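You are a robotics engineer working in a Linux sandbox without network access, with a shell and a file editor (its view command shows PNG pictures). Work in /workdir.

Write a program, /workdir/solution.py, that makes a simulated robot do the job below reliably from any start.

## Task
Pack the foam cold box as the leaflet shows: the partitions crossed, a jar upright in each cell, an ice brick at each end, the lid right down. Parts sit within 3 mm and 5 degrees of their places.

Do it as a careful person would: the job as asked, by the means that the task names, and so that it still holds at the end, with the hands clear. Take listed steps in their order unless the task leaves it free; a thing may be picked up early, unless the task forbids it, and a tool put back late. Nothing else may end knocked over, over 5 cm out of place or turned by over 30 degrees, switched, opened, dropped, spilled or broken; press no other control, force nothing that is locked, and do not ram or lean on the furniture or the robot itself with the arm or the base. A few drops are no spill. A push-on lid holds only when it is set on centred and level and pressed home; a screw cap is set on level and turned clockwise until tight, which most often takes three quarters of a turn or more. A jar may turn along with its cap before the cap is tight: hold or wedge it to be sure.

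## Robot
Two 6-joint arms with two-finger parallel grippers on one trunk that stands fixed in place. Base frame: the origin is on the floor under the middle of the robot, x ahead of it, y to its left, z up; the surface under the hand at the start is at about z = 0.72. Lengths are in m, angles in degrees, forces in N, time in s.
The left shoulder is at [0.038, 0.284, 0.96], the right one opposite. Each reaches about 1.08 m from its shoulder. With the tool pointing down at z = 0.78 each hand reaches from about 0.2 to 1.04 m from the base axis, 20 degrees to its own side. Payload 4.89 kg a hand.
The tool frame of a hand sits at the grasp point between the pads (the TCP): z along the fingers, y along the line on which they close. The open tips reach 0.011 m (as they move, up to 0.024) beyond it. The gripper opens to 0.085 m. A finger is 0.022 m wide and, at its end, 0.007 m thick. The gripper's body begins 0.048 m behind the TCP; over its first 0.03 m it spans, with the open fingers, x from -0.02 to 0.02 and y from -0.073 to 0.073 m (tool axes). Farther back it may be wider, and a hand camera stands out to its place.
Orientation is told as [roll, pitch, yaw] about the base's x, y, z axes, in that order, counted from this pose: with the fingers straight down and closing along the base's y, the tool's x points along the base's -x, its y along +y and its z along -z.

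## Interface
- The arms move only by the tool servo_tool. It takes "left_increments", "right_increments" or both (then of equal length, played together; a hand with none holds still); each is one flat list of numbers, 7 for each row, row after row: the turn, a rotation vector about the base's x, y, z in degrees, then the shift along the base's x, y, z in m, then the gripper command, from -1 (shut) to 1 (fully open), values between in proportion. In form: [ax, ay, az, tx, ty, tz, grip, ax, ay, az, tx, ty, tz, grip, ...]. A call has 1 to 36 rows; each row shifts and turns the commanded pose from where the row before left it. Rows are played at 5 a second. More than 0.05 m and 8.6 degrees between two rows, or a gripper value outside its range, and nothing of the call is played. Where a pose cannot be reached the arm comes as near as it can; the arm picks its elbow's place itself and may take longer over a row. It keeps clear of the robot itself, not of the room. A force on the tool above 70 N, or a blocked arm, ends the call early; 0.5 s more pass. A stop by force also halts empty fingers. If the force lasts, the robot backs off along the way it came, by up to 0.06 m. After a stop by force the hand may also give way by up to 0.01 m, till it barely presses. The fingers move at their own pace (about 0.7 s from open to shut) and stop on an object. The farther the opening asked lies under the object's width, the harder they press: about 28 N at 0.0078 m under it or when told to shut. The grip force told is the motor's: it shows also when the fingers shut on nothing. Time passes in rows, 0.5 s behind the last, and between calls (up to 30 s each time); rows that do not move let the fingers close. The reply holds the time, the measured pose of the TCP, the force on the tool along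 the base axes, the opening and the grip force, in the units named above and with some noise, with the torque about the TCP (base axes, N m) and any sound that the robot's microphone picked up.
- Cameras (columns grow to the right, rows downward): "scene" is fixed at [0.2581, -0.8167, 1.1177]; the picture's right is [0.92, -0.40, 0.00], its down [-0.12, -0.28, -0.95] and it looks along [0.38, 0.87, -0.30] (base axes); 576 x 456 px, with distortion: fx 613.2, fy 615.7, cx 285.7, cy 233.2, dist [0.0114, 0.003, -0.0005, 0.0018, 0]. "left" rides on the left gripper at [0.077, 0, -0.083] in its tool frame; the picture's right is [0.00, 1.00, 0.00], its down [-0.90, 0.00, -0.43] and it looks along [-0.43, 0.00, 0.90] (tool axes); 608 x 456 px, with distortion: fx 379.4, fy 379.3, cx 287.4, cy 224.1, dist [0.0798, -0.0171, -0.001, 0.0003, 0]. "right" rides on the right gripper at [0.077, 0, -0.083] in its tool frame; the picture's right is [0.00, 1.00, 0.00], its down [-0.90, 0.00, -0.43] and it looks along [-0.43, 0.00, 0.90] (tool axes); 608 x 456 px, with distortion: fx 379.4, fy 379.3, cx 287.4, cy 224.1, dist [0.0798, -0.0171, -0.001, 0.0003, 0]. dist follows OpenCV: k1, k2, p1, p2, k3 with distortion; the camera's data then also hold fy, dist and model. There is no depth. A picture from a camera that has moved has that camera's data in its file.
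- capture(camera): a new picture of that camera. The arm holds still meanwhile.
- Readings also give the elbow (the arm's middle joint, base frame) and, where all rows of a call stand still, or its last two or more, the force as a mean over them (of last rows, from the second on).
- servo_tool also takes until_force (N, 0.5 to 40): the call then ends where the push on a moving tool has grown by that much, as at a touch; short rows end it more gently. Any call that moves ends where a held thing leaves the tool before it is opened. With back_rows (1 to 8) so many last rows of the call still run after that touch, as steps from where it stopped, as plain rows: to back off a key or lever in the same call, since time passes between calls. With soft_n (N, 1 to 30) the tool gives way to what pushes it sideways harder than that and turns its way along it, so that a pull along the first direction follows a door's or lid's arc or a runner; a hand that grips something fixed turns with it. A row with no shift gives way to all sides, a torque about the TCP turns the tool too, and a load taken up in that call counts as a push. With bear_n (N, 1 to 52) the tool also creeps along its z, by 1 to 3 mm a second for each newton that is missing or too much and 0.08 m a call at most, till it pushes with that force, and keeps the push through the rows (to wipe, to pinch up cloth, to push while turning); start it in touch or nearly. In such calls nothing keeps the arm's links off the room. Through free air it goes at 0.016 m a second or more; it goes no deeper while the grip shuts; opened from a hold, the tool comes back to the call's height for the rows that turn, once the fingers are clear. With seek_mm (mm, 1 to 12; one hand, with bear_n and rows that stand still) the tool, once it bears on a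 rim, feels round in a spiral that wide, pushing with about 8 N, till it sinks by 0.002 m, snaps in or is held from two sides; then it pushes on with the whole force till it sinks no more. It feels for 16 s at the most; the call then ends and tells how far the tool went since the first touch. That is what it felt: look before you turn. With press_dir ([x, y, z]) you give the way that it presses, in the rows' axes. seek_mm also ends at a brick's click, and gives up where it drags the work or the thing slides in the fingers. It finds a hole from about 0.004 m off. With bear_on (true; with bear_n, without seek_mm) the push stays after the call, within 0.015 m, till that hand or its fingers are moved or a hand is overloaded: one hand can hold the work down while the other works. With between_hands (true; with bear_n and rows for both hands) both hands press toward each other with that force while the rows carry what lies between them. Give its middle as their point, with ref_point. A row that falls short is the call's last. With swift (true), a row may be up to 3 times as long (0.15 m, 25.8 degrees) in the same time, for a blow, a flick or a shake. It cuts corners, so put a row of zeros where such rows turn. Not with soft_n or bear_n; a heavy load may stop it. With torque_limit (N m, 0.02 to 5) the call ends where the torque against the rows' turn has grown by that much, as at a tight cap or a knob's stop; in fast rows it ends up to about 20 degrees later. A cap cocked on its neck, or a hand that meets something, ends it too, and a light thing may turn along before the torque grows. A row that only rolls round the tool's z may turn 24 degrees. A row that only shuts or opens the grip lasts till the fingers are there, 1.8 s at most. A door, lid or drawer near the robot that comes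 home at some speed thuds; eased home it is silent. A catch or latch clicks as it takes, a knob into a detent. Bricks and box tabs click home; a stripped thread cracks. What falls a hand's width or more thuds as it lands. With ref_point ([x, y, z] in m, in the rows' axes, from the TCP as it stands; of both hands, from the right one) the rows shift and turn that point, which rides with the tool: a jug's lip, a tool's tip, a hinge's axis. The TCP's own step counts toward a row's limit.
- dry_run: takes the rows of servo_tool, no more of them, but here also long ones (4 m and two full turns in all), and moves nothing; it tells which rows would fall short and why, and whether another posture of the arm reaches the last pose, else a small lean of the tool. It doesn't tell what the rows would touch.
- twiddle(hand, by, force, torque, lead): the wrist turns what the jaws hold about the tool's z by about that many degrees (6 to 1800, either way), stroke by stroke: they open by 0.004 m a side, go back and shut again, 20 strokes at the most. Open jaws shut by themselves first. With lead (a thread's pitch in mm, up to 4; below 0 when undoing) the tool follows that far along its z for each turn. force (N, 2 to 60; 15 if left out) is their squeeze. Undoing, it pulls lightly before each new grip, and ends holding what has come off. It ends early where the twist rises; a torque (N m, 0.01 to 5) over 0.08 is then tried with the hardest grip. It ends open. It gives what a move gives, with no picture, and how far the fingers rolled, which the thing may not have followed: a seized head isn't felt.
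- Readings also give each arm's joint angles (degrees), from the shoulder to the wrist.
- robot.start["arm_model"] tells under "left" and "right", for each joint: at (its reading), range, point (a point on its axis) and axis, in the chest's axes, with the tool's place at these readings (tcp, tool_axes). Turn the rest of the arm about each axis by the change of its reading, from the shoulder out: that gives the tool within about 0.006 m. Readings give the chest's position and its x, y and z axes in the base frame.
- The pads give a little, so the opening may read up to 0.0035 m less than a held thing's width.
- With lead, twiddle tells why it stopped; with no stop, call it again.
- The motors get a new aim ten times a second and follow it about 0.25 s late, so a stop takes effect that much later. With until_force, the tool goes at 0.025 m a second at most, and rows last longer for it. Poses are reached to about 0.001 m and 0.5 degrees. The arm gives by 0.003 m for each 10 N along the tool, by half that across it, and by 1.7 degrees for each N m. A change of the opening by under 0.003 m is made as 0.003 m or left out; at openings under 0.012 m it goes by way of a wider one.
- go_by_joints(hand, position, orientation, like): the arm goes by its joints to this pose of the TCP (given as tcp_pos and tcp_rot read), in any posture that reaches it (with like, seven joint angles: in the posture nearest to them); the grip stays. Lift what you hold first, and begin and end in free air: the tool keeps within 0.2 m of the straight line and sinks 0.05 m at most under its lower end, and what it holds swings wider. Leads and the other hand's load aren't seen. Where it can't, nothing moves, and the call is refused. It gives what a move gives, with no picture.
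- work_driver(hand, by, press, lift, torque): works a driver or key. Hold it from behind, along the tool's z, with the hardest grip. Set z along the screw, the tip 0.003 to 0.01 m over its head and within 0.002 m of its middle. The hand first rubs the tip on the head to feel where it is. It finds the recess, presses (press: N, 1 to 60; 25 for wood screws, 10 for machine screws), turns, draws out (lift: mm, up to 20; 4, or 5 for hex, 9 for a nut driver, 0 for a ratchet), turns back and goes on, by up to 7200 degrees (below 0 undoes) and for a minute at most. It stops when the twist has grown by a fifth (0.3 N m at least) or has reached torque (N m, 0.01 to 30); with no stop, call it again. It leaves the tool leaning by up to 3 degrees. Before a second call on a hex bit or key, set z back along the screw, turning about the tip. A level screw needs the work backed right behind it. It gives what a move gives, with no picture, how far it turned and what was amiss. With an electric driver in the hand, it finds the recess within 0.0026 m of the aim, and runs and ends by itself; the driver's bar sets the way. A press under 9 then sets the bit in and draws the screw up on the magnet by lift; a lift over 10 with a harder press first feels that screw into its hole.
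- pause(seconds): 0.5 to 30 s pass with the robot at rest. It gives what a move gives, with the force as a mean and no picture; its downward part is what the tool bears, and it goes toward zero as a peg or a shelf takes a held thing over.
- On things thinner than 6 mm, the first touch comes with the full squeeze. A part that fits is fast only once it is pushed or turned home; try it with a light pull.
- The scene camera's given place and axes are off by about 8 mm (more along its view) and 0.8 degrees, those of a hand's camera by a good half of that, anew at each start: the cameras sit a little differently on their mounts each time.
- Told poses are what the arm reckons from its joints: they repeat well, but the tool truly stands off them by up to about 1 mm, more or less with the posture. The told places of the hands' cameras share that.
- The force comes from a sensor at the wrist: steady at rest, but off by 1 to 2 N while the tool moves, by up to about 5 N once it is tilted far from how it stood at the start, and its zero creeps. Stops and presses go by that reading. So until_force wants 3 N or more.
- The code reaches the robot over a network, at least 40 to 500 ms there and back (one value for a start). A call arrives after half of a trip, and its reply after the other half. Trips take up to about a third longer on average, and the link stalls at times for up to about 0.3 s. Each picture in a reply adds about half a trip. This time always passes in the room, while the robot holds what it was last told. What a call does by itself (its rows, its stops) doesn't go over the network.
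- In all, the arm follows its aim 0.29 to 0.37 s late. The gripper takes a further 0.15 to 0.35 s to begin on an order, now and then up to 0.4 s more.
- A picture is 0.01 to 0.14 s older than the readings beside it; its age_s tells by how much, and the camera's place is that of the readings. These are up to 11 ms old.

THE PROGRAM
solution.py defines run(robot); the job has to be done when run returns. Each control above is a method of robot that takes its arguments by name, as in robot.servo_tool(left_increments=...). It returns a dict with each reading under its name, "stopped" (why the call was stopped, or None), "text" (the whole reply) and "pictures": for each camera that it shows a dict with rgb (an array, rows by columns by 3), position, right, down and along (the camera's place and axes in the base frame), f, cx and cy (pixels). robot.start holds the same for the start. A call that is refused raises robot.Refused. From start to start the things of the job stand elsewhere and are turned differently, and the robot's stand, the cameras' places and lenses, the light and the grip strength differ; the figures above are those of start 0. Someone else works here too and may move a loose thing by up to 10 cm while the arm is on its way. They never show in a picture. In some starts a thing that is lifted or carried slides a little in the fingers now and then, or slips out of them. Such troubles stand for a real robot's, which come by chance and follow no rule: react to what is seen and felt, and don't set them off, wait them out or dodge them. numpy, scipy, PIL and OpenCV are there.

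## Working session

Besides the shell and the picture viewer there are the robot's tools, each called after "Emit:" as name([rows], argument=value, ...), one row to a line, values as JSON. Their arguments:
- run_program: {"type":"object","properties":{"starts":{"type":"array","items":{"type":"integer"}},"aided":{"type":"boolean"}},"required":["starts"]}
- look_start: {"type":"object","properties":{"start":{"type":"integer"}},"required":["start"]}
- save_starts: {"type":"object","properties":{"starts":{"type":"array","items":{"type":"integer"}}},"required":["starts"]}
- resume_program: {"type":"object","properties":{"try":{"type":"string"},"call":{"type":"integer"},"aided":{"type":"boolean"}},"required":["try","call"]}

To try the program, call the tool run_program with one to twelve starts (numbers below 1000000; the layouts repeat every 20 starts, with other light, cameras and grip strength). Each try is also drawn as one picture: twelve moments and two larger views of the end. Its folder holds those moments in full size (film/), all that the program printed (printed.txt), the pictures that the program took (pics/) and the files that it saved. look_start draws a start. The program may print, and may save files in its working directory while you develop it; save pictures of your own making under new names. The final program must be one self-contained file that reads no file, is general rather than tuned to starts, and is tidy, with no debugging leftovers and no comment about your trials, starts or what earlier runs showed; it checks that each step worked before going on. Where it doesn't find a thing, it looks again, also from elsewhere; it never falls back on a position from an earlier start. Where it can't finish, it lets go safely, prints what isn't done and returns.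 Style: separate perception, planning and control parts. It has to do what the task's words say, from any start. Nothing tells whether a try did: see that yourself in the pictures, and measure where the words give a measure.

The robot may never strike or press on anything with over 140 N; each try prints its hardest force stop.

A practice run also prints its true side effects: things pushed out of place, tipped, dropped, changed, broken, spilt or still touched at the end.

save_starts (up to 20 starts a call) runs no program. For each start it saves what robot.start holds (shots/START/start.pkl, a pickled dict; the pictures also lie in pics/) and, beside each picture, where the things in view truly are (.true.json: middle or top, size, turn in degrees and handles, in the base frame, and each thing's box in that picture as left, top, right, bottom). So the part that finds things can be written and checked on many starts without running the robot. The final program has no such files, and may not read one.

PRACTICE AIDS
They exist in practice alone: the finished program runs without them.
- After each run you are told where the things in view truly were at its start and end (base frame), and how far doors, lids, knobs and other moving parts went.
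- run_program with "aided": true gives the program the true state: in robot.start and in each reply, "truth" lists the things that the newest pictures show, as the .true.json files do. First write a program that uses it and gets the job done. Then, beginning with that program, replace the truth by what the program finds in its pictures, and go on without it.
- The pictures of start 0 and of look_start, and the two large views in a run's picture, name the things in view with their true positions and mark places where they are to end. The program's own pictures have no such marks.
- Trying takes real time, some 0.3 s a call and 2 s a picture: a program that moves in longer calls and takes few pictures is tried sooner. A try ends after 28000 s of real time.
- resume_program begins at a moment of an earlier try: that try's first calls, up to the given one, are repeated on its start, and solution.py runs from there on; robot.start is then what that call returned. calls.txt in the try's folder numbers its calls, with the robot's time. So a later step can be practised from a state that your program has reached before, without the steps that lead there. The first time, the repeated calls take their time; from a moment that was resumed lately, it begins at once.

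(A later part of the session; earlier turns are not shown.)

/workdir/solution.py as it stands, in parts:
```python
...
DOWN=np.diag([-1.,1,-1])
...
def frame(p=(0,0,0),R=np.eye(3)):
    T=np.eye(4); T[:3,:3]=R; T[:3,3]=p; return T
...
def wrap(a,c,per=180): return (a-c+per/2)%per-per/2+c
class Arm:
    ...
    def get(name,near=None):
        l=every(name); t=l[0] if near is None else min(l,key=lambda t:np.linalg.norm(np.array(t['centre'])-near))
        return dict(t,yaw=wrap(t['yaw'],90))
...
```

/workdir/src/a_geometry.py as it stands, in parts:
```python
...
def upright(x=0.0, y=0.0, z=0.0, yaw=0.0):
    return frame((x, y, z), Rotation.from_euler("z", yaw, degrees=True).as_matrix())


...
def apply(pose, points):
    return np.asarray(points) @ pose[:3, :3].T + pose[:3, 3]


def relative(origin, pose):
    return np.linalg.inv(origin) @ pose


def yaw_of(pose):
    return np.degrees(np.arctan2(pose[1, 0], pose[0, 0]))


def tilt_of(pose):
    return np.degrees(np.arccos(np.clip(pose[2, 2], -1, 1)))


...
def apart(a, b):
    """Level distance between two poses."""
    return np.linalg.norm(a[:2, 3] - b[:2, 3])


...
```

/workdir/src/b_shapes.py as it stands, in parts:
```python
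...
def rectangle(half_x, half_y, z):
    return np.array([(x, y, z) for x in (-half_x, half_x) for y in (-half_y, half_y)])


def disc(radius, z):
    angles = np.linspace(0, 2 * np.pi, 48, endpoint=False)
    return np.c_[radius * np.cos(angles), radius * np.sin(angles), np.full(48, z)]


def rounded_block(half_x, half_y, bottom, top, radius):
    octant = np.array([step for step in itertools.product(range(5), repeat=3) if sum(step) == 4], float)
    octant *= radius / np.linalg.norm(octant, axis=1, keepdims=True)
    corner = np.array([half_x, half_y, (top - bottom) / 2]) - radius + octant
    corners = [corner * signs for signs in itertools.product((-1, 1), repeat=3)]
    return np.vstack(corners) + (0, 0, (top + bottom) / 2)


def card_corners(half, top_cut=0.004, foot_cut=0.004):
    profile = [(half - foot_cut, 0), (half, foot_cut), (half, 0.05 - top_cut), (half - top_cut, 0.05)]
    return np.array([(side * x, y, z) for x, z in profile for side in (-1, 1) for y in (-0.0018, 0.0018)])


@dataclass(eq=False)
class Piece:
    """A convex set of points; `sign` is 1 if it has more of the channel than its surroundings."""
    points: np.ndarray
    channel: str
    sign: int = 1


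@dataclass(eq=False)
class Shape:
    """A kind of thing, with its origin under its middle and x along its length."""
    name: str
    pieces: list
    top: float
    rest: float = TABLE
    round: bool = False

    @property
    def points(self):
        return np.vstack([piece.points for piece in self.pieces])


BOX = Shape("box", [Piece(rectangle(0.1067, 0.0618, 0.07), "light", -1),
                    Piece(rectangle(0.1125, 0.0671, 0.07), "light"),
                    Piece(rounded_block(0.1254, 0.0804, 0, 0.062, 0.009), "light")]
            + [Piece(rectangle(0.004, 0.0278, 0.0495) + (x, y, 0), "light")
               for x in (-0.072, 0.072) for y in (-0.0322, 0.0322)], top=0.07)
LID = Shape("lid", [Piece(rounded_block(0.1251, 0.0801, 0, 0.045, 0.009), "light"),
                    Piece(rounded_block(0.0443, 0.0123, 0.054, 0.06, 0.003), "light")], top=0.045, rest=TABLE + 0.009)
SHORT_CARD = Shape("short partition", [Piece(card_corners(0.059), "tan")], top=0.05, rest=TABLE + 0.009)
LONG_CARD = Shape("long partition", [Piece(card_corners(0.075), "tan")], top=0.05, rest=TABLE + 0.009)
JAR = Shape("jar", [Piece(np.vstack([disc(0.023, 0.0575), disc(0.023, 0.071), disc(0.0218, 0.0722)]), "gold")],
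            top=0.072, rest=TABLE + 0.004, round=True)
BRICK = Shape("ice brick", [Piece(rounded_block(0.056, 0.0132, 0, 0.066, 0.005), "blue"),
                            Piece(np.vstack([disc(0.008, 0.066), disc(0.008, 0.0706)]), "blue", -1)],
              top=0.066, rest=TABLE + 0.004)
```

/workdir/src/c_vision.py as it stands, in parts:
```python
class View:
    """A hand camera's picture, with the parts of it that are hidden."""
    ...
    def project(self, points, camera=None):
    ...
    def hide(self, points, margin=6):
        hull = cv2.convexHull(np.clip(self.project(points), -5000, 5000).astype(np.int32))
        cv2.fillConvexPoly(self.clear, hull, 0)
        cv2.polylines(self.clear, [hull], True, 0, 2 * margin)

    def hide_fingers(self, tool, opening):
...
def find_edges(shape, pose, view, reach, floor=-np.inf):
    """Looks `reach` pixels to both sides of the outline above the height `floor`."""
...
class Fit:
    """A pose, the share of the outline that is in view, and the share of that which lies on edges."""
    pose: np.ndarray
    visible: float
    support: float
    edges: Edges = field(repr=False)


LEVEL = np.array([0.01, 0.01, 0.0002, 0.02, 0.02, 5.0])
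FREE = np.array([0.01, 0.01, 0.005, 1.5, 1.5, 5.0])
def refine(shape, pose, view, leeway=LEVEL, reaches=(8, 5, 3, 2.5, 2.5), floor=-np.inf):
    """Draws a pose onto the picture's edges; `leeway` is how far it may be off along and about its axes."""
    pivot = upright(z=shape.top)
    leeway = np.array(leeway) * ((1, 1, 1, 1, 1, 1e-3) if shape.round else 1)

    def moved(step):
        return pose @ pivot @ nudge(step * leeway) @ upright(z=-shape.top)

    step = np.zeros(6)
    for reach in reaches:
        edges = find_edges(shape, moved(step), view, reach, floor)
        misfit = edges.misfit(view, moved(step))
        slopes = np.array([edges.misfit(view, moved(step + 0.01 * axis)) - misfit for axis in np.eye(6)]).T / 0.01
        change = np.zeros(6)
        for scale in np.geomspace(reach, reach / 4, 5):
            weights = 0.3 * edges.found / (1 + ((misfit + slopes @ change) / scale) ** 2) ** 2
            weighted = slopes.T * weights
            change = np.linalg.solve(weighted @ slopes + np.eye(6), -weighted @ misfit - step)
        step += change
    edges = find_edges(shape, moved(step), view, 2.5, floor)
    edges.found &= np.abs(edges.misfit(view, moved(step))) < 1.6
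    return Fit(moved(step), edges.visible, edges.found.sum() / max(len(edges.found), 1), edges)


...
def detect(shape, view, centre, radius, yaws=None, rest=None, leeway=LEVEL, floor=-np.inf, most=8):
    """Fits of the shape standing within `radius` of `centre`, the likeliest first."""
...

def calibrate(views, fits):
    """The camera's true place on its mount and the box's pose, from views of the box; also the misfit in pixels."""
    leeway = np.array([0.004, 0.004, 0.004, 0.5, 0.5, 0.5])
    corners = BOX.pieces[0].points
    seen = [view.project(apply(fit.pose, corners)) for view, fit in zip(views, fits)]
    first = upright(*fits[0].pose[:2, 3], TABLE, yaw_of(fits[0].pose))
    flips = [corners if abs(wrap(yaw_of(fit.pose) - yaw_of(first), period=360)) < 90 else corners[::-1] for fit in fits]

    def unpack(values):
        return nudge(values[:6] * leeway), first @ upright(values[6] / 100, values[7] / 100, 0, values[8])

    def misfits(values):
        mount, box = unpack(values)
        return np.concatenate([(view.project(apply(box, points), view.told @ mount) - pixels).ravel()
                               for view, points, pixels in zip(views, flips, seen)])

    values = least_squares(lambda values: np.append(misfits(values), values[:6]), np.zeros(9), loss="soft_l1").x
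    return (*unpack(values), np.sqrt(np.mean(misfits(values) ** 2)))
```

View /workdir/tmp/a.png

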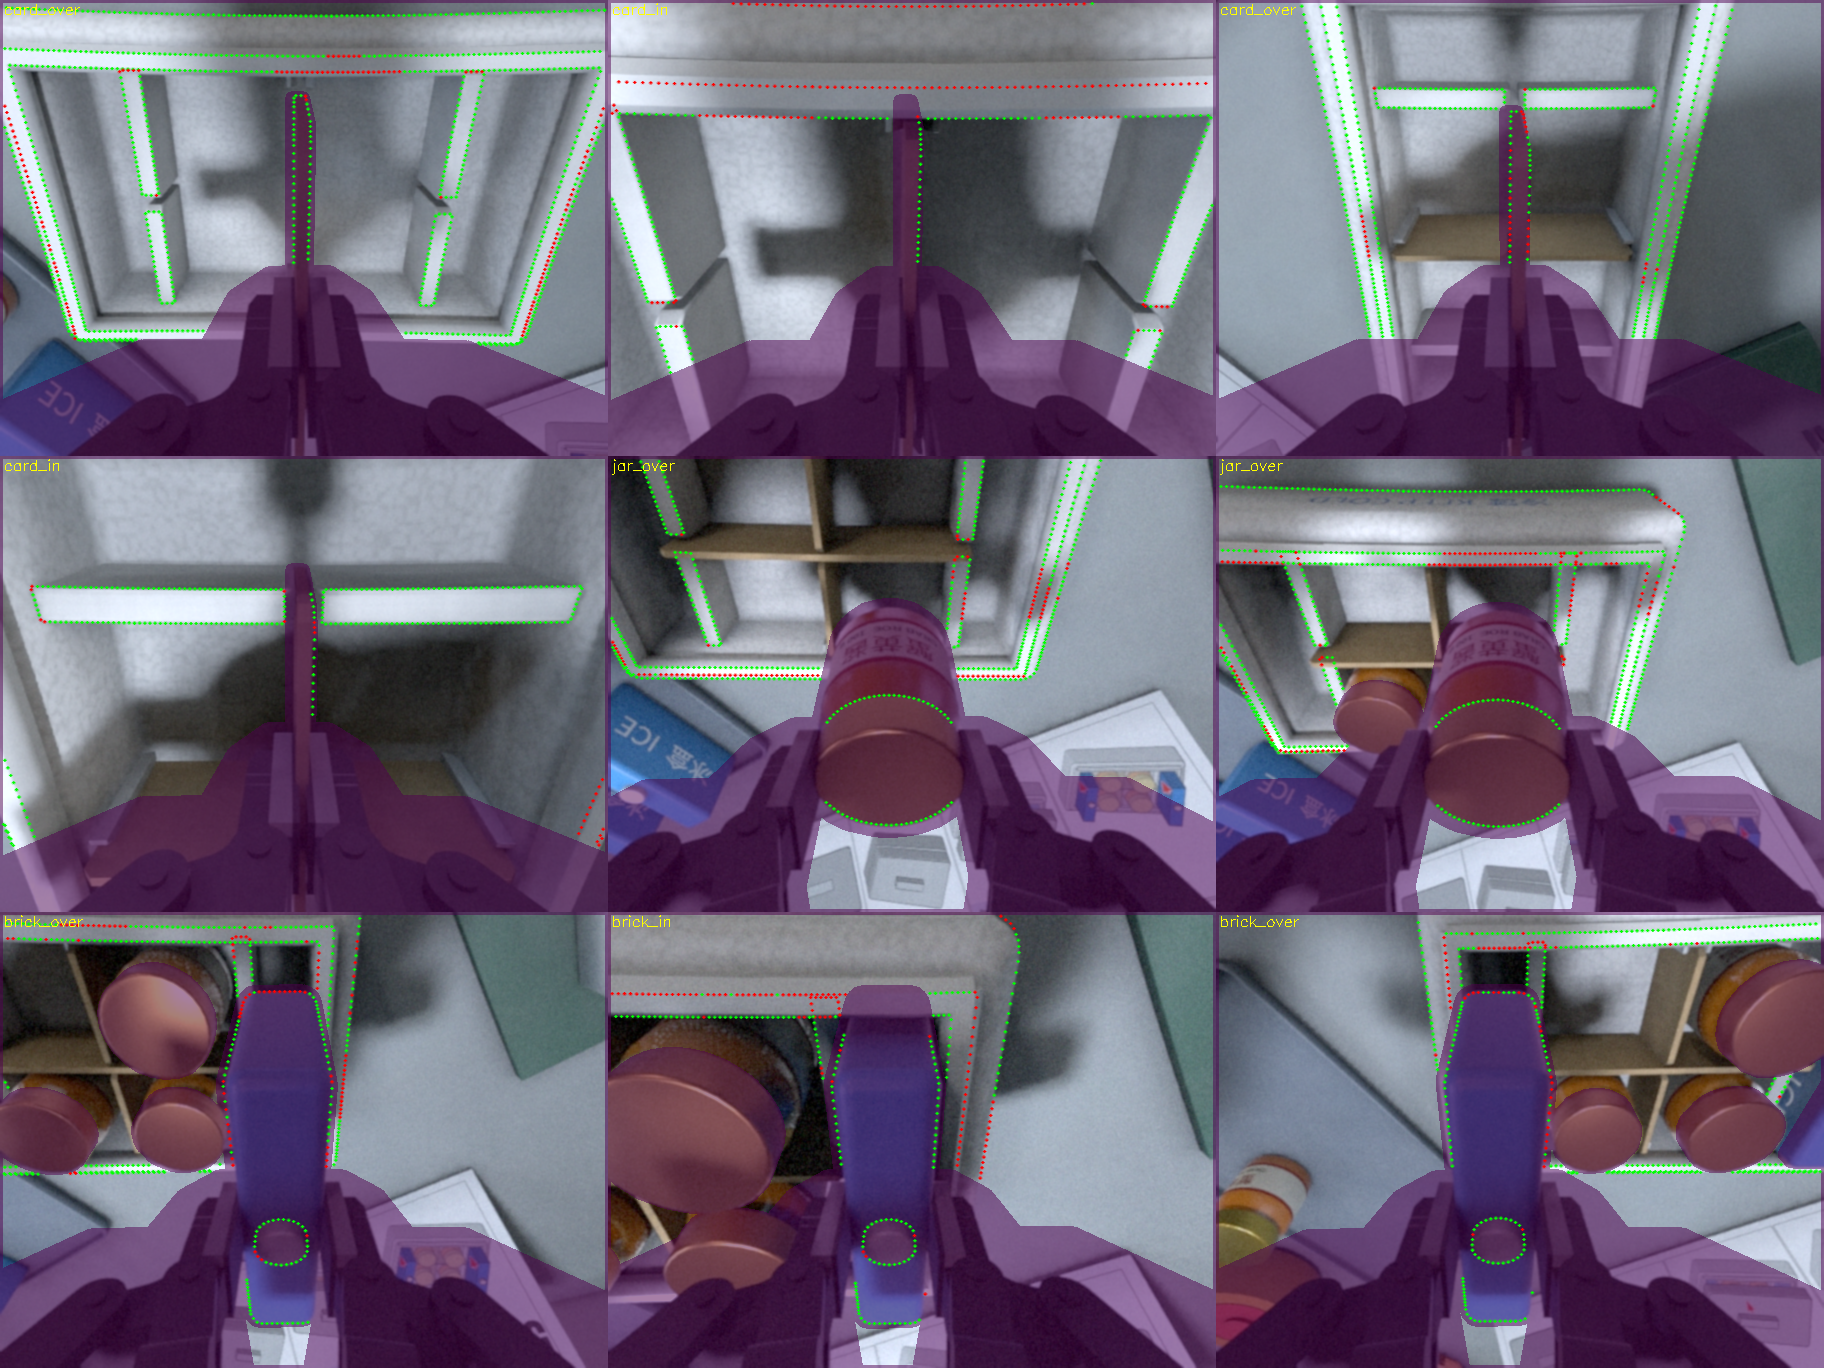

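```bash
cd /workdir && python3 - <<'E'
s=open('src/b_shapes.py').read()
a=s.index('@dataclass(eq=False)\nclass Shape')
s=s[:a]+'''@dataclass(eq=False)
class Shape:
    """A kind of thing, with its origin under its middle and x along its length."""
    name: str
    pieces: list
    top: float              # height of its upper face
    rest: float             # where its foot is expected before it is packed
    sure: float             # support from which a fit counts as the thing
    round: bool = False
    rival: object = None    # another shape that this one's outline partly fits
    bulk: object = None     # points that span it, where the pieces don't

    @property
    def points(self):
        return np.vstack([piece.points for piece in self.pieces]) if self.bulk is None else self.bulk


BOX = Shape("box", top=0.07, rest=TABLE, sure=0.66, pieces=[
    Piece(rectangle(0.1067, 0.0618, 0.07), "light", -1),
    Piece(rectangle(0.1125, 0.0671, 0.07), "light"),
    Piece(rounded_block(0.1254, 0.0804, 0, 0.062, 0.009), "light"),
    *[Piece(rectangle(0.004, 0.0278, 0.0495) + (x, y, 0), "light") for x in (-0.072, 0.072) for y in (-0.0322, 0.0322)]])
LID = Shape("lid", top=0.045, rest=TABLE + 0.009, sure=0.72, rival=BOX, pieces=[
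    Piece(rounded_block(0.1251, 0.0801, 0, 0.045, 0.009), "light"),
    Piece(rounded_block(0.0443, 0.0123, 0.054, 0.06, 0.003), "light")])
LONG_CARD = Shape("long partition", top=0.05, rest=TABLE + 0.009, sure=0.74, pieces=[
    Piece(card_corners(0.0752), "tan")])
SHORT_CARD = Shape("short partition", top=0.05, rest=TABLE + 0.009, sure=0.7, rival=LONG_CARD, pieces=[
    Piece(card_corners(0.0592), "tan")])
JAR = Shape("jar", top=0.072, rest=TABLE + 0.004, sure=0.68, round=True, pieces=[
    Piece(np.vstack([disc(0.023, 0.0575), disc(0.023, 0.071), disc(0.0218, 0.0722)]), "gold")],
    bulk=np.vstack([disc(0.025, 0), disc(0.025, 0.05), disc(0.023, 0.072)]))
BRICK = Shape("ice brick", top=0.066, rest=TABLE + 0.004, sure=0.66, pieces=[
    Piece(rounded_block(0.056, 0.0132, 0, 0.066, 0.005), "blue"),
    Piece(np.vstack([disc(0.008, 0.066), disc(0.008, 0.0706)]), "blue", -1)])
'''
s=s.replace('def card_corners(half, top_cut=0.004, foot_cut=0.004):\n    profile = [(half - foot_cut, 0), (half, foot_cut), (half, 0.05 - top_cut), (half - top_cut, 0.05)]','def card_corners(half):\n    profile = [(half - 0.004, 0), (half, 0.004), (half, 0.046), (half - 0.004, 0.05)]')
open('src/b_shapes.py','w').write(s)

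s=open('src/c_vision.py').read()
s=s.replace('''    """A pose, the share of the outline that is in view, and the share of that which lies on edges."""
    pose: np.ndarray
    visible: float
    support: float
    edges: Edges = field(repr=False)
''','''    pose: np.ndarray
    visible: float      # the share of the outline that is in view
    support: float      # the share of that which lies on edges
    weakest: float      # the same, for the ends or the sides alone, whichever is less
    edges: Edges = field(repr=False)
''')
s=s.replace('''    edges = find_edges(shape, moved(step), view, 2.5, floor)
    edges.found &= np.abs(edges.misfit(view, moved(step))) < 1.6
    return Fit(moved(step), edges.visible, edges.found.sum() / max(len(edges.found), 1), edges)
''','''    return judge(shape, moved(step), view, floor)


def judge(shape, pose, view, floor=-np.inf):
    edges = find_edges(shape, pose, view, 2.5, floor)
    misfit = edges.misfit(view, pose)
    edges.found &= np.abs(misfit) < 1.6
    support = edges.found.sum() / max(len(misfit), 1)
    say = np.array([edges.misfit(view, pose @ upright(*shift)) - misfit for shift in np.eye(2) * 1e-4]) ** 2
    say /= say.sum(axis=0) + 1e-12
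    weakest = np.min((say @ edges.found + 3 * support) / (say.sum(axis=1) + 3))
    return Fit(pose, edges.visible, support, weakest, edges)
''')
s=s.replace('''def calibrate(views''','''def convincing(shape, fit, view):
    if fit.support < shape.sure or fit.weakest < 0.75 * shape.sure or fit.visible < 0.2:
        return False
    if shape.rival is None:
        return True
    yaws = yaw_of(fit.pose) + np.array([-2, 0, 2])
    return not any(rival.support > max(shape.rival.sure, fit.support - 0.04)
                   for rival in detect(shape.rival, view, fit.pose[:3, 3], 0.024, yaws, most=2))


def spot(shape, view, guess, leeway=LEVEL, rises=(0.0,), wanted=lambda pose: True, wide=True):
    """The thing at or near a guessed pose, or else the nearest one in the picture; None if there is none."""
    def search(radius, yaws, most):
        fits = [fit for rise in rises
                for fit in detect(shape, view, guess[:3, 3], radius, yaws, guess[2, 3] + rise, leeway, most=most)]
        if yaws is not None:
            fits.append(refine(shape, guess, view, leeway, (5, 3, 2.5, 2.5)))
        return [fit for fit in fits if wanted(fit.pose) and convincing(shape, fit, view)]

    fits = search(0.024, yaw_of(guess) + np.arange(-6, 7, 1.5), 2)
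    if not fits and wide:
        fits = search(0.16, None, 6)
    if not fits:
        return None
    nearest = min(fits, key=lambda fit: apart(fit.pose, guess))
    best = max((fit for fit in fits if apart(fit.pose, nearest.pose) < 0.03), key=lambda fit: fit.support)
    if abs(wrap(yaw_of(best.pose) - yaw_of(guess), period=360)) > 90:
        best.pose = best.pose @ upright(yaw=180)
    return best


def fit_held(shape, view, pose):
    """A part in the fingers, which may have slid down and swung since it was at `pose`."""
    leeway = (0.002, 0.001, 0.004, 0.3, 1.5, 0.5)
    return max((refine(shape, upright(z=-slide) @ pose, view, leeway) for slide in np.arange(0, 0.017, 0.004)),
               key=lambda fit: fit.support)


def calibrate(views''')
s=s.replace('''    leeway = np.array([0.004, 0.004, 0.004, 0.5, 0.5, 0.5])
    corners = BOX.pieces[0].points
    seen = [view.project(apply(fit.pose, corners)) for view, fit in zip(views, fits)]
    first = upright(*fits[0].pose[:2, 3], TABLE, yaw_of(fits[0].pose))
    flips = [corners if abs(wrap(yaw_of(fit.pose) - yaw_of(first), period=360)) < 90 else corners[::-1] for fit in fits]
''','''    leeway = np.array([0.004, 0.004, 0.007, 0.5, 0.5, 0.5])
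    corners = BOX.pieces[0].points
    seen = [view.project(apply(fit.pose, corners)) for view, fit in zip(views, fits)]
    first = upright(*fits[0].pose[:2, 3], TABLE, yaw_of(fits[0].pose))
''').replace('''(view.project(apply(box, points), view.told @ mount) - pixels).ravel()
                               for view, points, pixels in zip(views, flips, seen)])''','''(view.project(apply(box, corners), view.told @ mount) - pixels).ravel()
                               for view, pixels in zip(views, seen)])''')
open('src/c_vision.py','w').write(s)
E
cat > src/d_plan.py <<'E'


# ============================================================================
# Planning: where the parts go, how they are held and from where they are seen.
# ============================================================================

FLOOR = 0.014       # the box's floor above its foot
LID_SEAT = 0.062    # the lid's foot above the box's when it is right down
CARRY = TABLE + 0.104   # a carried part's foot clears everything on the table at this height
TRAVEL = TABLE + 0.16   # and so does an empty hand with its TCP at this one


@dataclass
class Handling:
    height: float       # of the TCP above the part's foot
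    approach: float     # opening on the way down
    squeeze: float      # opening asked while it is held
    width: float        # opening read while it is held
    release: float      # opening to let go
    distance: float     # from which it is measured
    look_turn: float    # the hand's yaw for that, from the part's
    along: float = 0.0  # of the TCP from the part's middle


# The long partition is held off its middle, so that the fingers pass the short one.
# The lid is held lightly, as a firm grip squashes it out of shape.
HANDLING = {
    SHORT_CARD: Handling(0.049, approach=0.016, squeeze=0, width=0.003, release=0.018, distance=0.22, look_turn=90),
    LONG_CARD: Handling(0.049, approach=0.016, squeeze=0, width=0.003, release=0.018, distance=0.22, look_turn=90,
                        along=-0.02),
    JAR: Handling(0.077, approach=0.066, squeeze=0, width=0.0465, release=0.058, distance=0.2, look_turn=0),
    BRICK: Handling(0.074, approach=0.046, squeeze=0, width=0.026, release=0.036, distance=0.22, look_turn=0),
    LID: Handling(0.069, approach=0.04, squeeze=0.0232, width=0.024, release=0.04, distance=0.29, look_turn=90),
}


@dataclass(eq=False)
class Place:
    shape: Shape
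    pose: np.ndarray    # in the box's frame


CONTENTS = [Place(SHORT_CARD, upright(0, 0, FLOOR, -90)), Place(LONG_CARD, upright(0, 0, FLOOR)),
            *[Place(JAR, upright(x, y, FLOOR, -90)) for y in (-0.0308, 0.0308) for x in (0.0348, -0.0348)],
            *[Place(BRICK, upright(x, 0, FLOOR, -90)) for x in (0.0905, -0.0905)]]
LID_PLACE = Place(LID, upright(z=LID_SEAT))

# Spots that together show one half of the table, for y on that side.
SWEEP = [(0.64, 0.3), (0.8, 0.3), (0.7, 0.02), (0.48, 0.3), (0.52, 0.02), (0.7, 0.54), (0.86, 0.06)]
# Distance, yaw and lean of the views that calibrate a camera on the box.
CALIBRATION_VIEWS = [(0.3, 0, 0), (0.31, 70, 0), (0.25, 0, 22), (0.31, -70, 0), (0.24, 0, 0)]


def pointing(position, yaw=0.0, lean=0.0):
    """A tool pose with the fingers down, leaning away from the camera's side by `lean`."""
    return frame(position, Rotation.from_euler("yz", [-lean, yaw], degrees=True).as_matrix() @ DOWN)


def viewpoint(target, distance, yaw=0.0, lean=0.0):
    """The tool pose that shows `target` in the part of the picture that the fingers leave free."""
    sight = CAMERA_PLACE + distance * np.array([-np.sin(np.radians(18)), 0, np.cos(np.radians(18))])
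    tool = pointing((0, 0, 0), yaw, lean)
    tool[:3, 3] = target - tool[:3, :3] @ sight
    return tool


def top_of(shape, pose):
    return apply(pose, (0, 0, shape.top))


def levelled(pose):
    return upright(*pose[:3, 3], yaw_of(pose))


def at_height(pose, z):
    return upright(z=z - pose[2, 3]) @ pose


def facing(pose, yaw):
    """The pose itself or its half turn, whichever has its yaw nearer to `yaw`."""
    return pose if abs(wrap(yaw_of(pose) - yaw, period=360)) <= 90 else pose @ upright(yaw=180)


def tool_on_part(shape, lean):
    handling = HANDLING[shape]
    return pointing((handling.along, 0, handling.height), 0, lean)


def inside(box, pose):
    return bool(np.all(np.abs(relative(box, pose)[:2, 3]) < (0.125, 0.08)))


def misplacement(shape, pose, target):
    """How far the worst point of a part is from where it belongs, seen from above."""
    if shape.round:
        return apart(pose, target)
    ends = np.outer((-1, 1), (shape.points[:, 0].max(), 0, 0))
    return np.linalg.norm((apply(facing(pose, yaw_of(target)), ends) - apply(target, ends))[:, :2], axis=1).max()
E
cat > src/e_control.py <<'E'


# ============================================================================
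# Control: one arm with its gripper and camera.
# ============================================================================

class Setback(Exception):
    """A step went wrong in a way that another attempt may mend."""


@dataclass
class Load:
    shape: Shape
    pose: np.ndarray    # in the tool's frame
    origin: np.ndarray  # where it was taken from


class Hand:
    def __init__(self, robot, side):
        self.robot, self.side = robot, side
        self.outward = 1 if side == "left" else -1
        self.read(robot.start)
        self.aim, self.opening = self.pose, FULL_OPENING
        self.mount, self.calibrated = np.eye(4), False
        self.load = None
        self.parked = False

    def read(self, reply):
        turn = Rotation.from_euler("xyz", reply[self.side + "_tcp_rot"], degrees=True)
        self.pose = frame(reply[self.side + "_tcp_pos"], turn.as_matrix() @ DOWN)
        self.width = reply[self.side + "_gripper_width"]
        self.grip_force = reply[self.side + "_gripper_force"]

    def step(self, start, goal):
        turn = Rotation.from_matrix(goal[:3, :3] @ start[:3, :3].T).as_rotvec(degrees=True)
        return np.append(turn, goal[:3, 3] - start[:3, 3])

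    def increments(self, steps):
        command = 2 * self.opening / FULL_OPENING - 1
        return {self.side + "_increments": [float(value) for step in steps for value in (*step, command)]}

    def play(self, goal, shares, **options):
        """Goes toward `goal` in rows that take these shares of the way; tells why it was stopped, if it was."""
        step, self.parked = self.step(self.aim, goal), False
        for first in range(0, len(shares), 36):
            reply = self.robot.servo_tool(**self.increments(np.outer(shares[first:first + 36], step)), **options)
            self.read(reply)
            if reply["stopped"]:
                if "row's line" in reply["stopped"] and step[3:].any():
                    share = (self.pose[:3, 3] - self.aim[:3, 3]) @ step[3:] / (step[3:] @ step[3:])
                    self.aim = frame(self.aim[:3, 3] + share * step[3:], self.aim[:3, :3])
                else:
                    self.aim = self.pose
                return reply["stopped"]
        self.aim = goal
        return None

    def rest(self, rows=3):
        for _ in range(3):
            if not self.play(self.aim, np.zeros(rows)):
                break

    def set_opening(self, opening):
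        if opening != self.opening:
            self.opening = opening
            self.rest()

    def holds(self, shape):
        return abs(self.width - HANDLING[shape].width) < 0.002 and self.grip_force > 0.6

    def check_load(self):
        if self.load and not self.holds(self.load.shape):
            self.rest(4)
            if not self.holds(self.load.shape):
                name, self.load = self.load.shape.name, None
                raise Setback(f"the {name} slipped out of the fingers")

    def move(self, goal):
        """A straight, smooth move through free air, as near to `goal` as the arm gets."""
        for attempt in range(5):
            step = self.step(self.aim, goal)
            rows = int(np.ceil(1.5 * max(np.linalg.norm(step[3:]) / 0.04, np.linalg.norm(step[:3]) / 8.4, 0.1)))
            times = np.linspace(0, 1, rows + 1)
            stopped = self.play(goal, np.append(np.diff(times ** 2 * (3 - 2 * times)), 0))
            self.check_load()
            if stopped and "left the tool" not in stopped:
                raise Setback(f"the {self.side} arm was {stopped}")
            if not stopped:
                miss = self.step(self.pose, goal)
                if np.linalg.norm(miss[3:]) < 0.0015 and np.linalg.norm(miss[:3]) < 1:
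                    return
                self.aim = self.pose
                if attempt:
                    return

    def lower(self, goal, force):
        """A slow move that ends at a touch; tells whether there was one."""
        for _ in range(5):
            rows = int(np.linalg.norm(self.step(self.aim, goal)[3:]) / 0.005) + 1
            stopped = self.play(goal, np.full(rows, 1 / rows), until_force=force)
            if not stopped or "left the tool" not in stopped:
                break
            self.check_load()
        return bool(stopped)

    def rise(self):
        """Goes straight up till the fingers and their load are above everything."""
        short = CARRY - (self.aim @ self.load.pose)[2, 3] if self.load else TRAVEL - self.aim[2, 3]
        if short > 0.002:
            self.move(upright(z=short) @ self.aim)

    def travel(self, goal):
        self.rise()
        turn = abs(self.yaw(goal) - self.yaw(self.aim))
        if turn > 150:
            self.move(pointing((self.aim[:3, 3] + goal[:3, 3]) / 2, (self.yaw(goal) + self.yaw(self.aim)) / 2))
        self.move(goal)

    @staticmethod
    def yaw(tool):
        return np.degrees(np.arctan2(-tool[0, 1], tool[1, 1]))

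    def park(self):
        if not self.parked:
            self.travel(pointing((0.45, 0.42 * self.outward, TABLE + 0.33)))
            self.parked = True

    def reaches(self, goals):
        """Whether the arm gets to all of these poses with a little to spare."""
        shoulder = np.array([0.04, 0.4 * self.outward, 0])
        path = [self.aim]
        for goal in goals:
            away = (goal[:3, 3] - shoulder) * (1, 1, 0)
            path.append(frame(0.012 * away / np.linalg.norm(away)) @ goal)
        steps = [self.step(start, goal) for start, goal in zip(path, path[1:])]
        try:
            return "fall short" not in self.robot.dry_run(**self.increments(steps))["text"]
        except self.robot.Refused:
            return False

    def look(self):
        view = View(self.robot.capture(camera=self.side)["pictures"][self.side], self.mount)
        view.hide_fingers(self.pose, self.width)
        return view

    def hide_load(self, view):
        if self.load:
            points = apply(self.pose @ self.load.pose, self.load.shape.points)
            view.hide(np.vstack([points, points - (0, 0, 0.008)]))

    def look_from(self, tool):
        self.rise()
        if not self.load:
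            self.opening = FULL_OPENING
        self.travel(tool)
        view = self.look()
        self.hide_load(view)
        return view
E
cat > src/f_job.py <<'E'


# ============================================================================
# The job.
# ============================================================================

STANDING = np.array([0.006, 0.006, 0.0015, 0.1, 0.1, 4.0])
TRACKING = np.array([0.002, 0.002, 0.0005, 0.1, 0.1, 1.0])
TOLERANCE = {SHORT_CARD: 0.003, LONG_CARD: 0.003, JAR: 0.0018, BRICK: 0.0025}


class Packer:
    def __init__(self, robot):
        self.hands = [Hand(robot, "left"), Hand(robot, "right")]
        self.active = self.hands[0]
        self.box = None
        self.packed = {}    # place: pose in the box's frame
        self.seen = {shape: [] for shape in HANDLING}
        self.sweep = [(hand, np.array([x, y * hand.outward, TABLE + 0.06])) for x, y in SWEEP for hand in self.hands]

    def other(self, hand):
        return self.hands[hand is self.hands[0]]

    def use(self, hand):
        self.other(hand).park()
        self.active = hand
        return hand

    def nearer_hand(self, pose):
        return self.hands[int(pose[1, 3] < self.box[1, 3])]

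    # ---- The box

    def hide_contents(self, view):
        for place, pose in self.packed.items():
            if place.shape in (JAR, BRICK):
                points = apply(pose, place.shape.points)
                points[:, 2] = np.maximum(points[:, 2], BOX.top)
                view.hide(apply(self.box, points), margin=2)

    def box_guesses(self, hand):
        if self.box is not None:
            yield self.box
        spots = sorted((spot for owner, spot in self.sweep if owner is hand), key=lambda spot: abs(spot[1]))
        for spot in spots:
            fits = detect(BOX, hand.look_from(viewpoint(spot, 0.42)), spot, 0.28, leeway=FREE, most=4)
            yield from (facing(upright(*fit.pose[:2, 3], TABLE, yaw_of(fit.pose)), 90)
                        for fit in fits[:2] if fit.support > 0.4)

    def find_box(self, hand):
        """Measures the box from above, searching for it if need be; gives the view and the fit."""
        options = {} if hand.calibrated else dict(leeway=FREE, rises=np.arange(-0.016, 0.017, 0.004), wide=False)
        for guess in self.box_guesses(hand):
            for _ in range(3):
                view = hand.look_from(viewpoint(top_of(BOX, guess), 0.29, wrap(yaw_of(guess) - 90)))
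                fit = spot(BOX, view, guess, **options)
                if fit is None:
                    break
                found = upright(*fit.pose[:2, 3], TABLE, yaw_of(fit.pose))
                settled, guess = misplacement(BOX, found, guess) < 0.02, found
                if settled:
                    self.box = found
                    return view, fit
        raise Setback("the box is not to be seen")

    def calibrate(self, hand):
        """Finds how the hand's camera truly sits, from views of the box."""
        views, fits = ([item] for item in self.find_box(hand))
        hand.mount, box, misfit = calibrate(views, fits)
        for distance, yaw, lean in CALIBRATION_VIEWS[1:]:
            view = hand.look_from(viewpoint(top_of(BOX, box), distance, wrap(yaw_of(box) - 90) + yaw, lean))
            fit = spot(BOX, view, box, FREE, rises=(-0.003, 0, 0.003), wide=False)
            if fit:
                views.append(view)
                fits.append(fit)
                hand.mount, box, misfit = calibrate(views, fits)
        if len(views) < 4 or misfit > 1.2:
            hand.mount = np.eye(4)
            raise Setback(f"the {hand.side} camera's views of the box disagree")
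        self.box, hand.calibrated = box, True

    def track_box(self, hand, view):
        """Updates the box's pose from a near view; tells whether it still stands about where it stood."""
        self.hide_contents(view)
        fit = spot(BOX, view, self.box, TRACKING, wide=False)
        if fit is None or misplacement(BOX, fit.pose, self.box) > 0.005:
            self.find_box(hand)
            return False
        self.box = upright(*fit.pose[:2, 3], TABLE, yaw_of(fit.pose))
        return True

    # ---- Finding and taking a part

    def loose(self, pose):
        return not inside(self.box, pose)

    def survey(self, hand, spot):
        view = self.use(hand).look_from(viewpoint(spot, 0.42))
        for shape, poses in self.seen.items():
            if any(place.shape is shape and place not in self.packed for place in CONTENTS + [LID_PLACE]):
                for fit in detect(shape, view, spot, 0.28, leeway=STANDING):
                    if (self.loose(fit.pose) and convincing(shape, fit, view)
                            and all(apart(fit.pose, pose) > 0.03 for pose in poses)):
                        poses.append(fit.pose)

    def sightings(self, shape):
        """Where such a part may be: first as last seen, then from new looks all over the table."""
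        poses = self.seen[shape]
        for stop in [None] + self.sweep:
            if stop:
                self.survey(*stop)
            poses.sort(key=lambda pose: pose[0, 3])
            while poses:
                yield poses.pop(0)

    def measure(self, hand, shape, guess):
        handling = HANDLING[shape]
        for _ in range(3):
            yaw = 0 if shape.round else wrap(yaw_of(guess) - handling.look_turn)
            view = hand.look_from(viewpoint(top_of(shape, guess), handling.distance, yaw, 0 if shape is LID else 10))
            fit = spot(shape, view, at_height(levelled(guess), shape.rest), STANDING, wanted=self.loose)
            if fit is None:
                return None
            settled, guess = misplacement(shape, fit.pose, guess) < 0.015, levelled(fit.pose)
            if settled:
                return guess
        return None

    def target(self, place, yaw):
        """A place's pose now, turned the way that suits a hand which comes with this yaw."""
        return facing(self.box @ place.pose, np.clip(yaw, -20, 20))

    def choose_lean(self, hand, place, pose):
        target = self.target(place, yaw_of(pose))
        for lean in (0, 10, -10, 18, -18, 26, -26):
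            tool = tool_on_part(place.shape, lean)
            if hand.reaches([at_height(pose, CARRY) @ tool, at_height(target, CARRY) @ tool, target @ tool]):
                return lean
        return None

    def grasp(self, hand, shape, pose, lean, approach):
        """Goes down on a part, looking once more on the way, and shuts on it."""
        handling, tool = HANDLING[shape], tool_on_part(shape, lean)
        hand.rise()
        hand.opening = approach
        hand.travel(at_height(pose @ tool, TRAVEL))
        hand.move(upright(z=0.045) @ pose @ tool)
        fit = refine(shape, pose, hand.look(), (0.0007, 0.002, 0.0007, 0.1, 0.1, 1.0), (5, 3, 2.5, 2.5))
        if fit.support < 0.45 or misplacement(shape, fit.pose, pose) > 0.005:
            raise Setback(f"the {shape.name} is no longer where it was")
        pose = levelled(fit.pose)
        hand.move(upright(z=0.04) @ pose @ tool)
        if hand.lower(pose @ tool, 6) and hand.pose[2, 3] > (pose @ tool)[2, 3] + 0.004:
            raise Setback(f"the fingers met something on the way to the {shape.name}")
        self.shut_on(hand, shape, pose, tool, approach)

    def shut_on(self, hand, shape, pose, tool, approach):
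        for _ in range(2):
            hand.set_opening(HANDLING[shape].squeeze)
            if not hand.holds(shape):
                hand.rest(6)
            if hand.holds(shape):
                held = np.linalg.inv(tool)
                held[[0, 2], 3] = relative(hand.pose, pose)[[0, 2], 3]
                hand.load = Load(shape, held, pose)
                return
            hand.set_opening(approach)
        raise Setback(f"the fingers did not get hold of the {shape.name}")

    def take(self, place):
        """Finds a part for this place and lifts it; gives the hand that has it."""
        shape = place.shape
        for guess in self.sightings(shape):
            hand = self.use(self.nearer_hand(guess))
            pose = self.measure(hand, shape, guess)
            if pose is None:
                continue
            pose = upright(*pose[:3, 3]) if shape.round else facing(pose, 15)
            lean = self.choose_lean(hand, place, pose)
            if lean is None:
                continue
            self.seen[shape].append(pose)
            self.grasp(hand, shape, pose, lean, HANDLING[shape].approach)
            hand.rise()
            return hand
        raise Setback(f"no {shape.name} is to be seen within reach")

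    # ---- Packing

    def let_go(self, hand):
        shape, hand.load = hand.load.shape, None
        hand.set_opening(HANDLING[shape].release)

    def put_back(self, hand):
        origin = hand.load.origin
        tool = origin @ np.linalg.inv(hand.load.pose)
        hand.travel(upright(z=CARRY - origin[2, 3]) @ tool)
        hand.lower(upright(z=-0.002) @ tool, 5)
        self.let_go(hand)

    def insert(self, hand, place):
        load = hand.load
        taken_at = yaw_of(load.origin)

        def tool_for(height, shift=(0, 0)):
            target = self.target(place, taken_at) @ upright(*shift)
            return at_height(target, height) @ np.linalg.inv(load.pose)

        for shift in [(0, 0), (0, 0), (0.0015, 0), (-0.0015, 0), (0, 0.0015), (0, -0.0015)]:
            hand.travel(tool_for(CARRY))
            view = hand.look()
            if load.shape in (JAR, BRICK):
                fit = fit_held(load.shape, view, hand.pose @ load.pose)
                if fit.support < 0.55:
                    raise Setback(f"the {load.shape.name} sits badly in the fingers")
                load.pose = relative(hand.pose, fit.pose)
            hand.hide_load(view)
            if not self.track_box(hand, view):
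                continue
            hand.move(tool_for(CARRY - 0.004, shift))
            touched = hand.lower(tool_for(TABLE + FLOOR - 0.006, shift), 6)
            if touched and (hand.pose @ load.pose)[2, 3] < TABLE + FLOOR + 0.022:
                self.seen[load.shape] = [pose for pose in self.seen[load.shape] if pose is not load.origin]
                self.let_go(hand)
                return
        raise Setback(f"the {load.shape.name} does not go in")

    def reseat(self, hand, place):
        """Shifts a part that stands in its cell, but not in the middle of it."""
        shape = place.shape
        target = self.target(place, 0)
        pose = upright(*(self.box @ self.packed[place])[:2, 3], target[2, 3], yaw_of(target))
        lean = self.choose_lean(hand, place, pose) or 0
        tool = tool_on_part(shape, lean)
        hand.rise()
        hand.opening = HANDLING[shape].release
        hand.travel(at_height(pose @ tool, TRAVEL))
        if hand.lower(pose @ tool, 5):
            hand.move(upright(z=0.001) @ hand.aim)
        self.shut_on(hand, shape, pose, tool, HANDLING[shape].release)
        tool = np.linalg.inv(hand.load.pose)
        hand.move(upright(z=0.003) @ pose @ tool)
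        hand.move(upright(z=0.003) @ target @ tool)
        hand.lower(upright(z=-0.005) @ target @ tool, 5)
        self.let_go(hand)

    def inspect(self, hand):
        """Looks into the box from above and aslant; notes what is in it and gives the places that are not right."""
        above, _ = self.find_box(hand)
        aslant = hand.look_from(viewpoint(top_of(BOX, self.box), 0.26, wrap(yaw_of(self.box) - 90) + 40 * hand.outward, 22))
        boxes = [self.box, levelled(refine(BOX, self.box, aslant, TRACKING, (5, 3, 2.5, 2.5)).pose)]
        covered = any(place.shape is JAR for place in self.packed)
        wrong = []
        for place in CONTENTS:
            shape = place.shape
            if covered and shape in (SHORT_CARD, LONG_CARD):
                continue
            fits = [fit_packed(shape, view, box @ place.pose) for view, box in zip((above, aslant), boxes)]
            self.packed.pop(place, None)
            if fits[0]:
                self.packed[place] = relative(self.box, fits[0].pose)
            errors = [misplacement(shape, fit.pose, box @ place.pose) if fit else np.inf for fit, box in zip(fits, boxes)]
            if errors[0] > TOLERANCE[shape] or errors[1] > TOLERANCE[shape] + 0.0015:
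                wrong.append(place)
        return wrong

    def pack_next(self):
        """Does one more step of the packing; tells whether the box was full and in order already."""
        wrong = self.inspect(self.use(self.active))
        if not wrong:
            return True
        if wrong[0] in self.packed:
            self.reseat(self.active, wrong[0])
        else:
            self.insert(self.take(wrong[0]), wrong[0])
        return False

    # ---- The lid

    def box_unmoved(self, hand):
        """Has the free hand look at the box under the hovering lid."""
        watcher = self.other(hand)
        yaw = wrap(yaw_of(self.box), 90 * hand.outward)
        view = watcher.look_from(viewpoint(top_of(BOX, self.box), 0.42, yaw, 35))
        view.hide(apply(hand.pose @ hand.load.pose, LID.points))
        self.hide_contents(view)
        fit = refine(BOX, self.box, view, TRACKING, (5, 3, 2.5, 2.5))
        return fit.weakest > 0.4 and misplacement(BOX, fit.pose, self.box) < 0.005

    def set_lid_on(self):
        sighting = next(self.sightings(LID), None)
        if sighting is None:
            raise Setback("the lid is not to be seen")
        self.seen[LID].append(sighting)
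        self.find_box(self.use(self.nearer_hand(sighting)))
        hand = self.take(LID_PLACE)
        origin, tool = hand.load.origin, np.linalg.inv(hand.load.pose)
        beside = upright(min(origin[0, 3], self.box[0, 3]), origin[1, 3], CARRY, yaw_of(origin))
        for _ in range(3):
            hand.travel(beside @ tool)
            target = self.target(LID_PLACE, yaw_of(origin))
            hand.travel(at_height(target, CARRY + 0.04) @ tool)
            if self.box_unmoved(hand):
                hand.move(at_height(target, CARRY) @ tool)
                hand.lower(at_height(target, TABLE + BOX.top + 0.001) @ tool, 4)
                self.let_go(hand)
                hand.rest(5)
                hand.lower(upright(z=-0.02) @ target @ tool, 22)
                return
            hand.travel(beside @ tool)
            self.find_box(self.other(hand))
            self.other(hand).park()
        raise Setback("the box does not stay in its place")

    def lid_error(self, hand):
        view = hand.look_from(viewpoint(top_of(LID, self.box @ LID_PLACE.pose), 0.29, wrap(yaw_of(self.box) - 90)))
        fit = spot(LID, view, self.box @ LID_PLACE.pose, FREE)
        return fit

    def close_box(self):
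        self.set_lid_on()
        self.lid_error(self.use(self.active))
        return True

    # ---- The whole

    def persist(self, step, attempts):
        """Repeats a step till it reports its end, making the hands safe after each setback."""
        for _ in range(attempts):
            try:
                if step():
                    return True
            except Setback as setback:
                print(f"Setback: {setback}.")
                self.make_safe()
        return False

    def make_safe(self):
        for hand in self.hands:
            if hand.load:
                self.put_back(hand)
            hand.rise()

    def prepare(self):
        for hand in reversed(self.hands):
            if not hand.calibrated:
                self.calibrate(self.use(hand))
        return True

    def run(self):
        if not self.persist(self.prepare, 4):
            print("Not done: the box was not found, nothing is packed.")
        elif not self.persist(self.pack_next, 24):
            print("Not done: the box is not fully packed and the lid is not on.")
        elif not self.persist(self.close_box, 5):
            print("Not done: the box is packed, but the lid is not right down.")
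        else:
            print("Done: the box is packed and the lid is down.")
        for hand in self.hands:
            hand.park()


def run(robot):
    Packer(robot).run()
E
python3 - <<'E'
s=open('/workdir/src/c_vision.py').read()
s=s.replace('''def calibrate(views''','''def fit_packed(shape, view, pose):
    """A part standing in the box at about `pose`, by what shows of its top; None if it isn't there."""
    floor = pose[2, 3] + shape.top - (0.016 if shape.round else 0.006)
    leeway = (0.003, 0.003, 0.0002, 0.02, 0.02, 2.0)
    fits = detect(shape, view, pose[:3, 3], 0.012, [yaw_of(pose)], pose[2, 3], leeway, floor, most=1)
    best = max(fits + [refine(shape, pose, view, leeway, (5, 3, 2.5, 2.5), floor)], key=lambda fit: fit.support)
    return best if best.support > 0.5 else None


def calibrate(views''')
open('/workdir/src/c_vision.py','w').write(s)
E
cat > devwrap.py <<'E'


# ---- development logging only
import pickle, traceback, time as _time
_LOG, _SHOTS, _EV = [], [], []
_NAMES = {'foam cold box': BOX, 'foam lid': LID, 'short partition': SHORT_CARD, 'long partition': LONG_CARD, 'crab roe jar': JAR, 'blue ice brick': BRICK}
_T = [None]
_stack = lambda: '/'.join(f.name for f in traceback.extract_stack()[:-2] if f.filename == traceback.extract_stack()[-1].filename and f.name not in ('run', 'persist', '_w', '_play', '_look', '<genexpr>', '<listcomp>', 'travel'))
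def _err(shape, pose):
    best = None
    for t in _T[0] or []:
        if _NAMES.get(t['name']) is shape:
            c = t['centre']; T = upright(c[0], c[1], c[2] - t['size'][2] / 2, t['yaw'] + (90 if shape is BRICK else 0))
            d = relative(T, pose) if not shape.round else relative(upright(*T[:3, 3]), pose)
            e = [round(float(x), 1) for x in (*d[:3, 3] * 1000, 0 if shape.round else wrap(yaw_of(d)))]
            if best is None or np.hypot(*e[:2]) < np.hypot(*best[:2]): best = e
    return best
def _ev(*a): _EV.append((len(_LOG), len(_SHOTS) - 1, ' '.join(str(x) for x in a)))
def _fit(shape, f): return 'None' if f is None else 'v%.2f s%.2f w%.2f err %s' % (f.visible, f.support, f.weakest, _err(shape, f.pose))
def _wrap(name, fn):
    real = globals()[name]
    def _w(*a, **k):
        r = real(*a, **k); fn(r, *a, **k); return r
    globals()[name] = _w
_wrap('spot', lambda r, shape, *a, **k: _ev('spot', _stack(), shape.name, _fit(shape, r)))
_wrap('fit_held', lambda r, shape, *a, **k: _ev('held', shape.name, _fit(shape, r), 'tilt %.1f' % tilt_of(r.pose)))
_wrap('fit_packed', lambda r, shape, view, pose: r and _ev('packed', shape.name, _fit(shape, r), 'off %.1f' % (1000 * misplacement(shape, r.pose, pose))))
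_wrap('calibrate', lambda r, v, f: _ev('calib', len(v), (r[0][:3, 3] * 1000).round(1), _err(BOX, r[1]), 'rms %.2f' % r[2]))
def _refine(r, shape, *a, **k):
    caller = traceback.extract_stack()[-3].name
    if hasattr(Packer, caller): _ev('refine', caller, shape.name, _fit(shape, r))
_wrap('refine', _refine)
_print = print
def print(*a): _ev('PRINT', *a); _print(*a)
class _Robot:
    def __init__(s, r): s.r = r; s.start = r.start; s.Refused = r.Refused; s.hands = {}; _T[0] = r.start.get('truth'); s.n = 0
    def servo_tool(s, **k):
        o = s.r.servo_tool(**k); _T[0] = o.get('truth'); s.n += 1
        side = 'left' if 'left_increments' in k else 'right'; inc = np.reshape(k[side + '_increments'], (-1, 7))
        _LOG.append(dict(side=side, tag=_stack(), n=s.n, w=(inc[0, 6] + 1) / 2 * .085, kw={a: b for a, b in k.items() if 'incr' not in a}, o=o)); return o
    def dry_run(s, **k):
        o = s.r.dry_run(**k); s.n += 1
        if 'fall short' in o['text']: _ev('dry', o['text'][:150])
        return o
    def capture(s, camera):
        o = s.r.capture(camera=camera); _T[0] = o.get('truth'); s.n += 1
        p = dict(o['pictures'][camera]); p.pop('rgb'); h = s.hands[camera]
        _SHOTS.append(dict(name=_stack(), side=camera, pic=p, truth=_T[0], tcp=h.pose, w=h.width, mount=h.mount, call=len(_LOG), n=s.n, box=s.packer.box,
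                           load=h.load and (h.load.shape.name, h.load.pose))); return o
def run(robot):
    r = _Robot(robot); r.packer = p = Packer(r); r.hands = {h.side: h for h in p.hands}
    try: p.run()
    except Exception: _ev('CRASH', traceback.format_exc()); raise
    finally: pickle.dump(dict(log=_LOG, shots=_SHOTS, ev=_EV), open('meta.pkl', 'wb'))
E
cat > build.sh <<'E'
#!/bin/bash
cd /workdir; cat src/[a-f]_*.py > solution.py; [ "$1" = dev ] && cat devwrap.py >> solution.py; python3 -c "import solution"; wc -l solution.py
E
chmod +x build.sh; ./build.sh dev
cat > showlog.py <<'E'
import pickle,sys,re,numpy as np
def show(run,a=0,b=9999,pat='',calls=True):
    m=pickle.load(open(run+'/meta.pkl','rb')); prev={}; ev=m.get('ev',[])
    def out(s):
        if re.search(pat,s): print(s)
    for i,l in enumerate(m['log']+[None]):
        if a<=i<b:
            for c,k,t in ev:
                if c==i: out('   [%d] %s'%(k,t))
        if l is None: break
        o=l['o']; s=l['side']
        cur={(t['name'][:9],tuple(t['centre']),t.get('yaw'),t.get('tilt')) for t in o.get('truth',[]) if t['name'].split()[-1] in('box','partition','jar','brick','lid')}
        ch=[c for c in cur if c not in prev]
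        for c in cur: prev[c]=1
        if a<=i<b and calls:
            out(' '.join(str(x) for x in (i,s[0],l['tag'][-34:],o[s+'_tcp_pos'],'Fz',o[s+'_ft_force'][2],'w',o[s+'_gripper_width'],o[s+'_gripper_force'],(o['stopped'] or '')[28:58],ch if i else '')))
if __name__=='__main__': show(sys.argv[1],int(sys.argv[2]),int(sys.argv[3]),*sys.argv[4:5])
E
```

```text
1119 solution.py
```

Emit:
run_program(starts=[29], aided=true)

```text
start 29: the program ran to its end; ended at 2361 s after 747 calls; force stops 0; side effects: none; picture: runs/007_start29/film.png
truly, at the start (base frame, m): foam cold box middle [0.78, 0.05, 0.755], turned -79.0 degrees; short partition middle [0.655, 0.409, 0.754], turned -92.0 degrees; long partition middle [0.707, 0.408, 0.754], turned -92.0 degrees; crab roe jar middle [0.716, -0.16, 0.76], turned -89.0 degrees; crab roe jar middle [0.717, -0.244, 0.76], turned -89.0 degrees; crab roe jar middle [0.634, -0.161, 0.76], turned -89.0 degrees; crab roe jar middle [0.635, -0.245, 0.76], turned -89.0 degrees; blue ice brick middle [0.826, -0.161, 0.759], turned -89.0 degrees; blue ice brick middle [0.827, -0.241, 0.759], turned -89.0 degrees; foam lid middle [0.872, 0.418, 0.759], turned -25.0 degrees; red tape gun middle [0.753, -0.386, 0.749], turned 2.0 degrees; new waybill label middle [0.695, -0.515, 0.795], turned -90.0 degrees; jar tray middle [0.742, -0.202, 0.727], turned -89.0 degrees; label feeder middle [0.721, -0.515, 0.757], turned -90.0 degrees
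truly, at the end (base frame, m): foam cold box middle [0.781, 0.049, 0.755], turned -78.0 degrees; short partition middle [0.781, 0.049, 0.759], turned -168.0 degrees; long partition middle [0.781, 0.049, 0.759], turned -78.0 degrees; crab roe jar middle [0.819, 0.02, 0.77], turned -78.0 degrees; crab roe jar middle [0.76, 0.013, 0.784], turned -54.0 degrees; crab roe jar middle [0.805, 0.089, 0.77], turned -78.0 degrees; crab roe jar middle [0.743, 0.076, 0.77], turned -77.0 degrees; blue ice brick middle [0.826, -0.161, 0.759], turned -89.0 degrees; blue ice brick middle [0.827, -0.241, 0.759], turned -89.0 degrees; foam lid middle [0.872, 0.418, 0.759], turned -25.0 degrees; new waybill label middle [0.695, -0.515, 0.795], turned -90.0 degrees; label feeder middle [0.721, -0.515, 0.757], turned -90.0 degrees; red tape gun middle [0.753, -0.386, 0.749], turned 2.0 degrees
Setback: the fingers did not get hold of the short partition.
Setback: no jar is to be seen within reach.
Setback: no jar is to be seen within reach.
Setback: the fingers did not get hold of the jar.
Setback: no jar is to be seen within reach.
Setback: the fingers did not get hold of the jar.
Setback: no jar is to be seen within reach.
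Setback: the fingers did not get hold of the jar.
Setback: no jar is to be seen within reach.
Setback: the fingers did not get hold of the jar.
Setback: no jar is to be seen within reach.
Setback: no jar is to be seen within reach.
Setback: no jar is to be seen within reach.
Setback: no jar is to be seen within reach.
Setback: no jar is to be seen within reach.
Not done: the box is not fully packed and the lid is not on.
```

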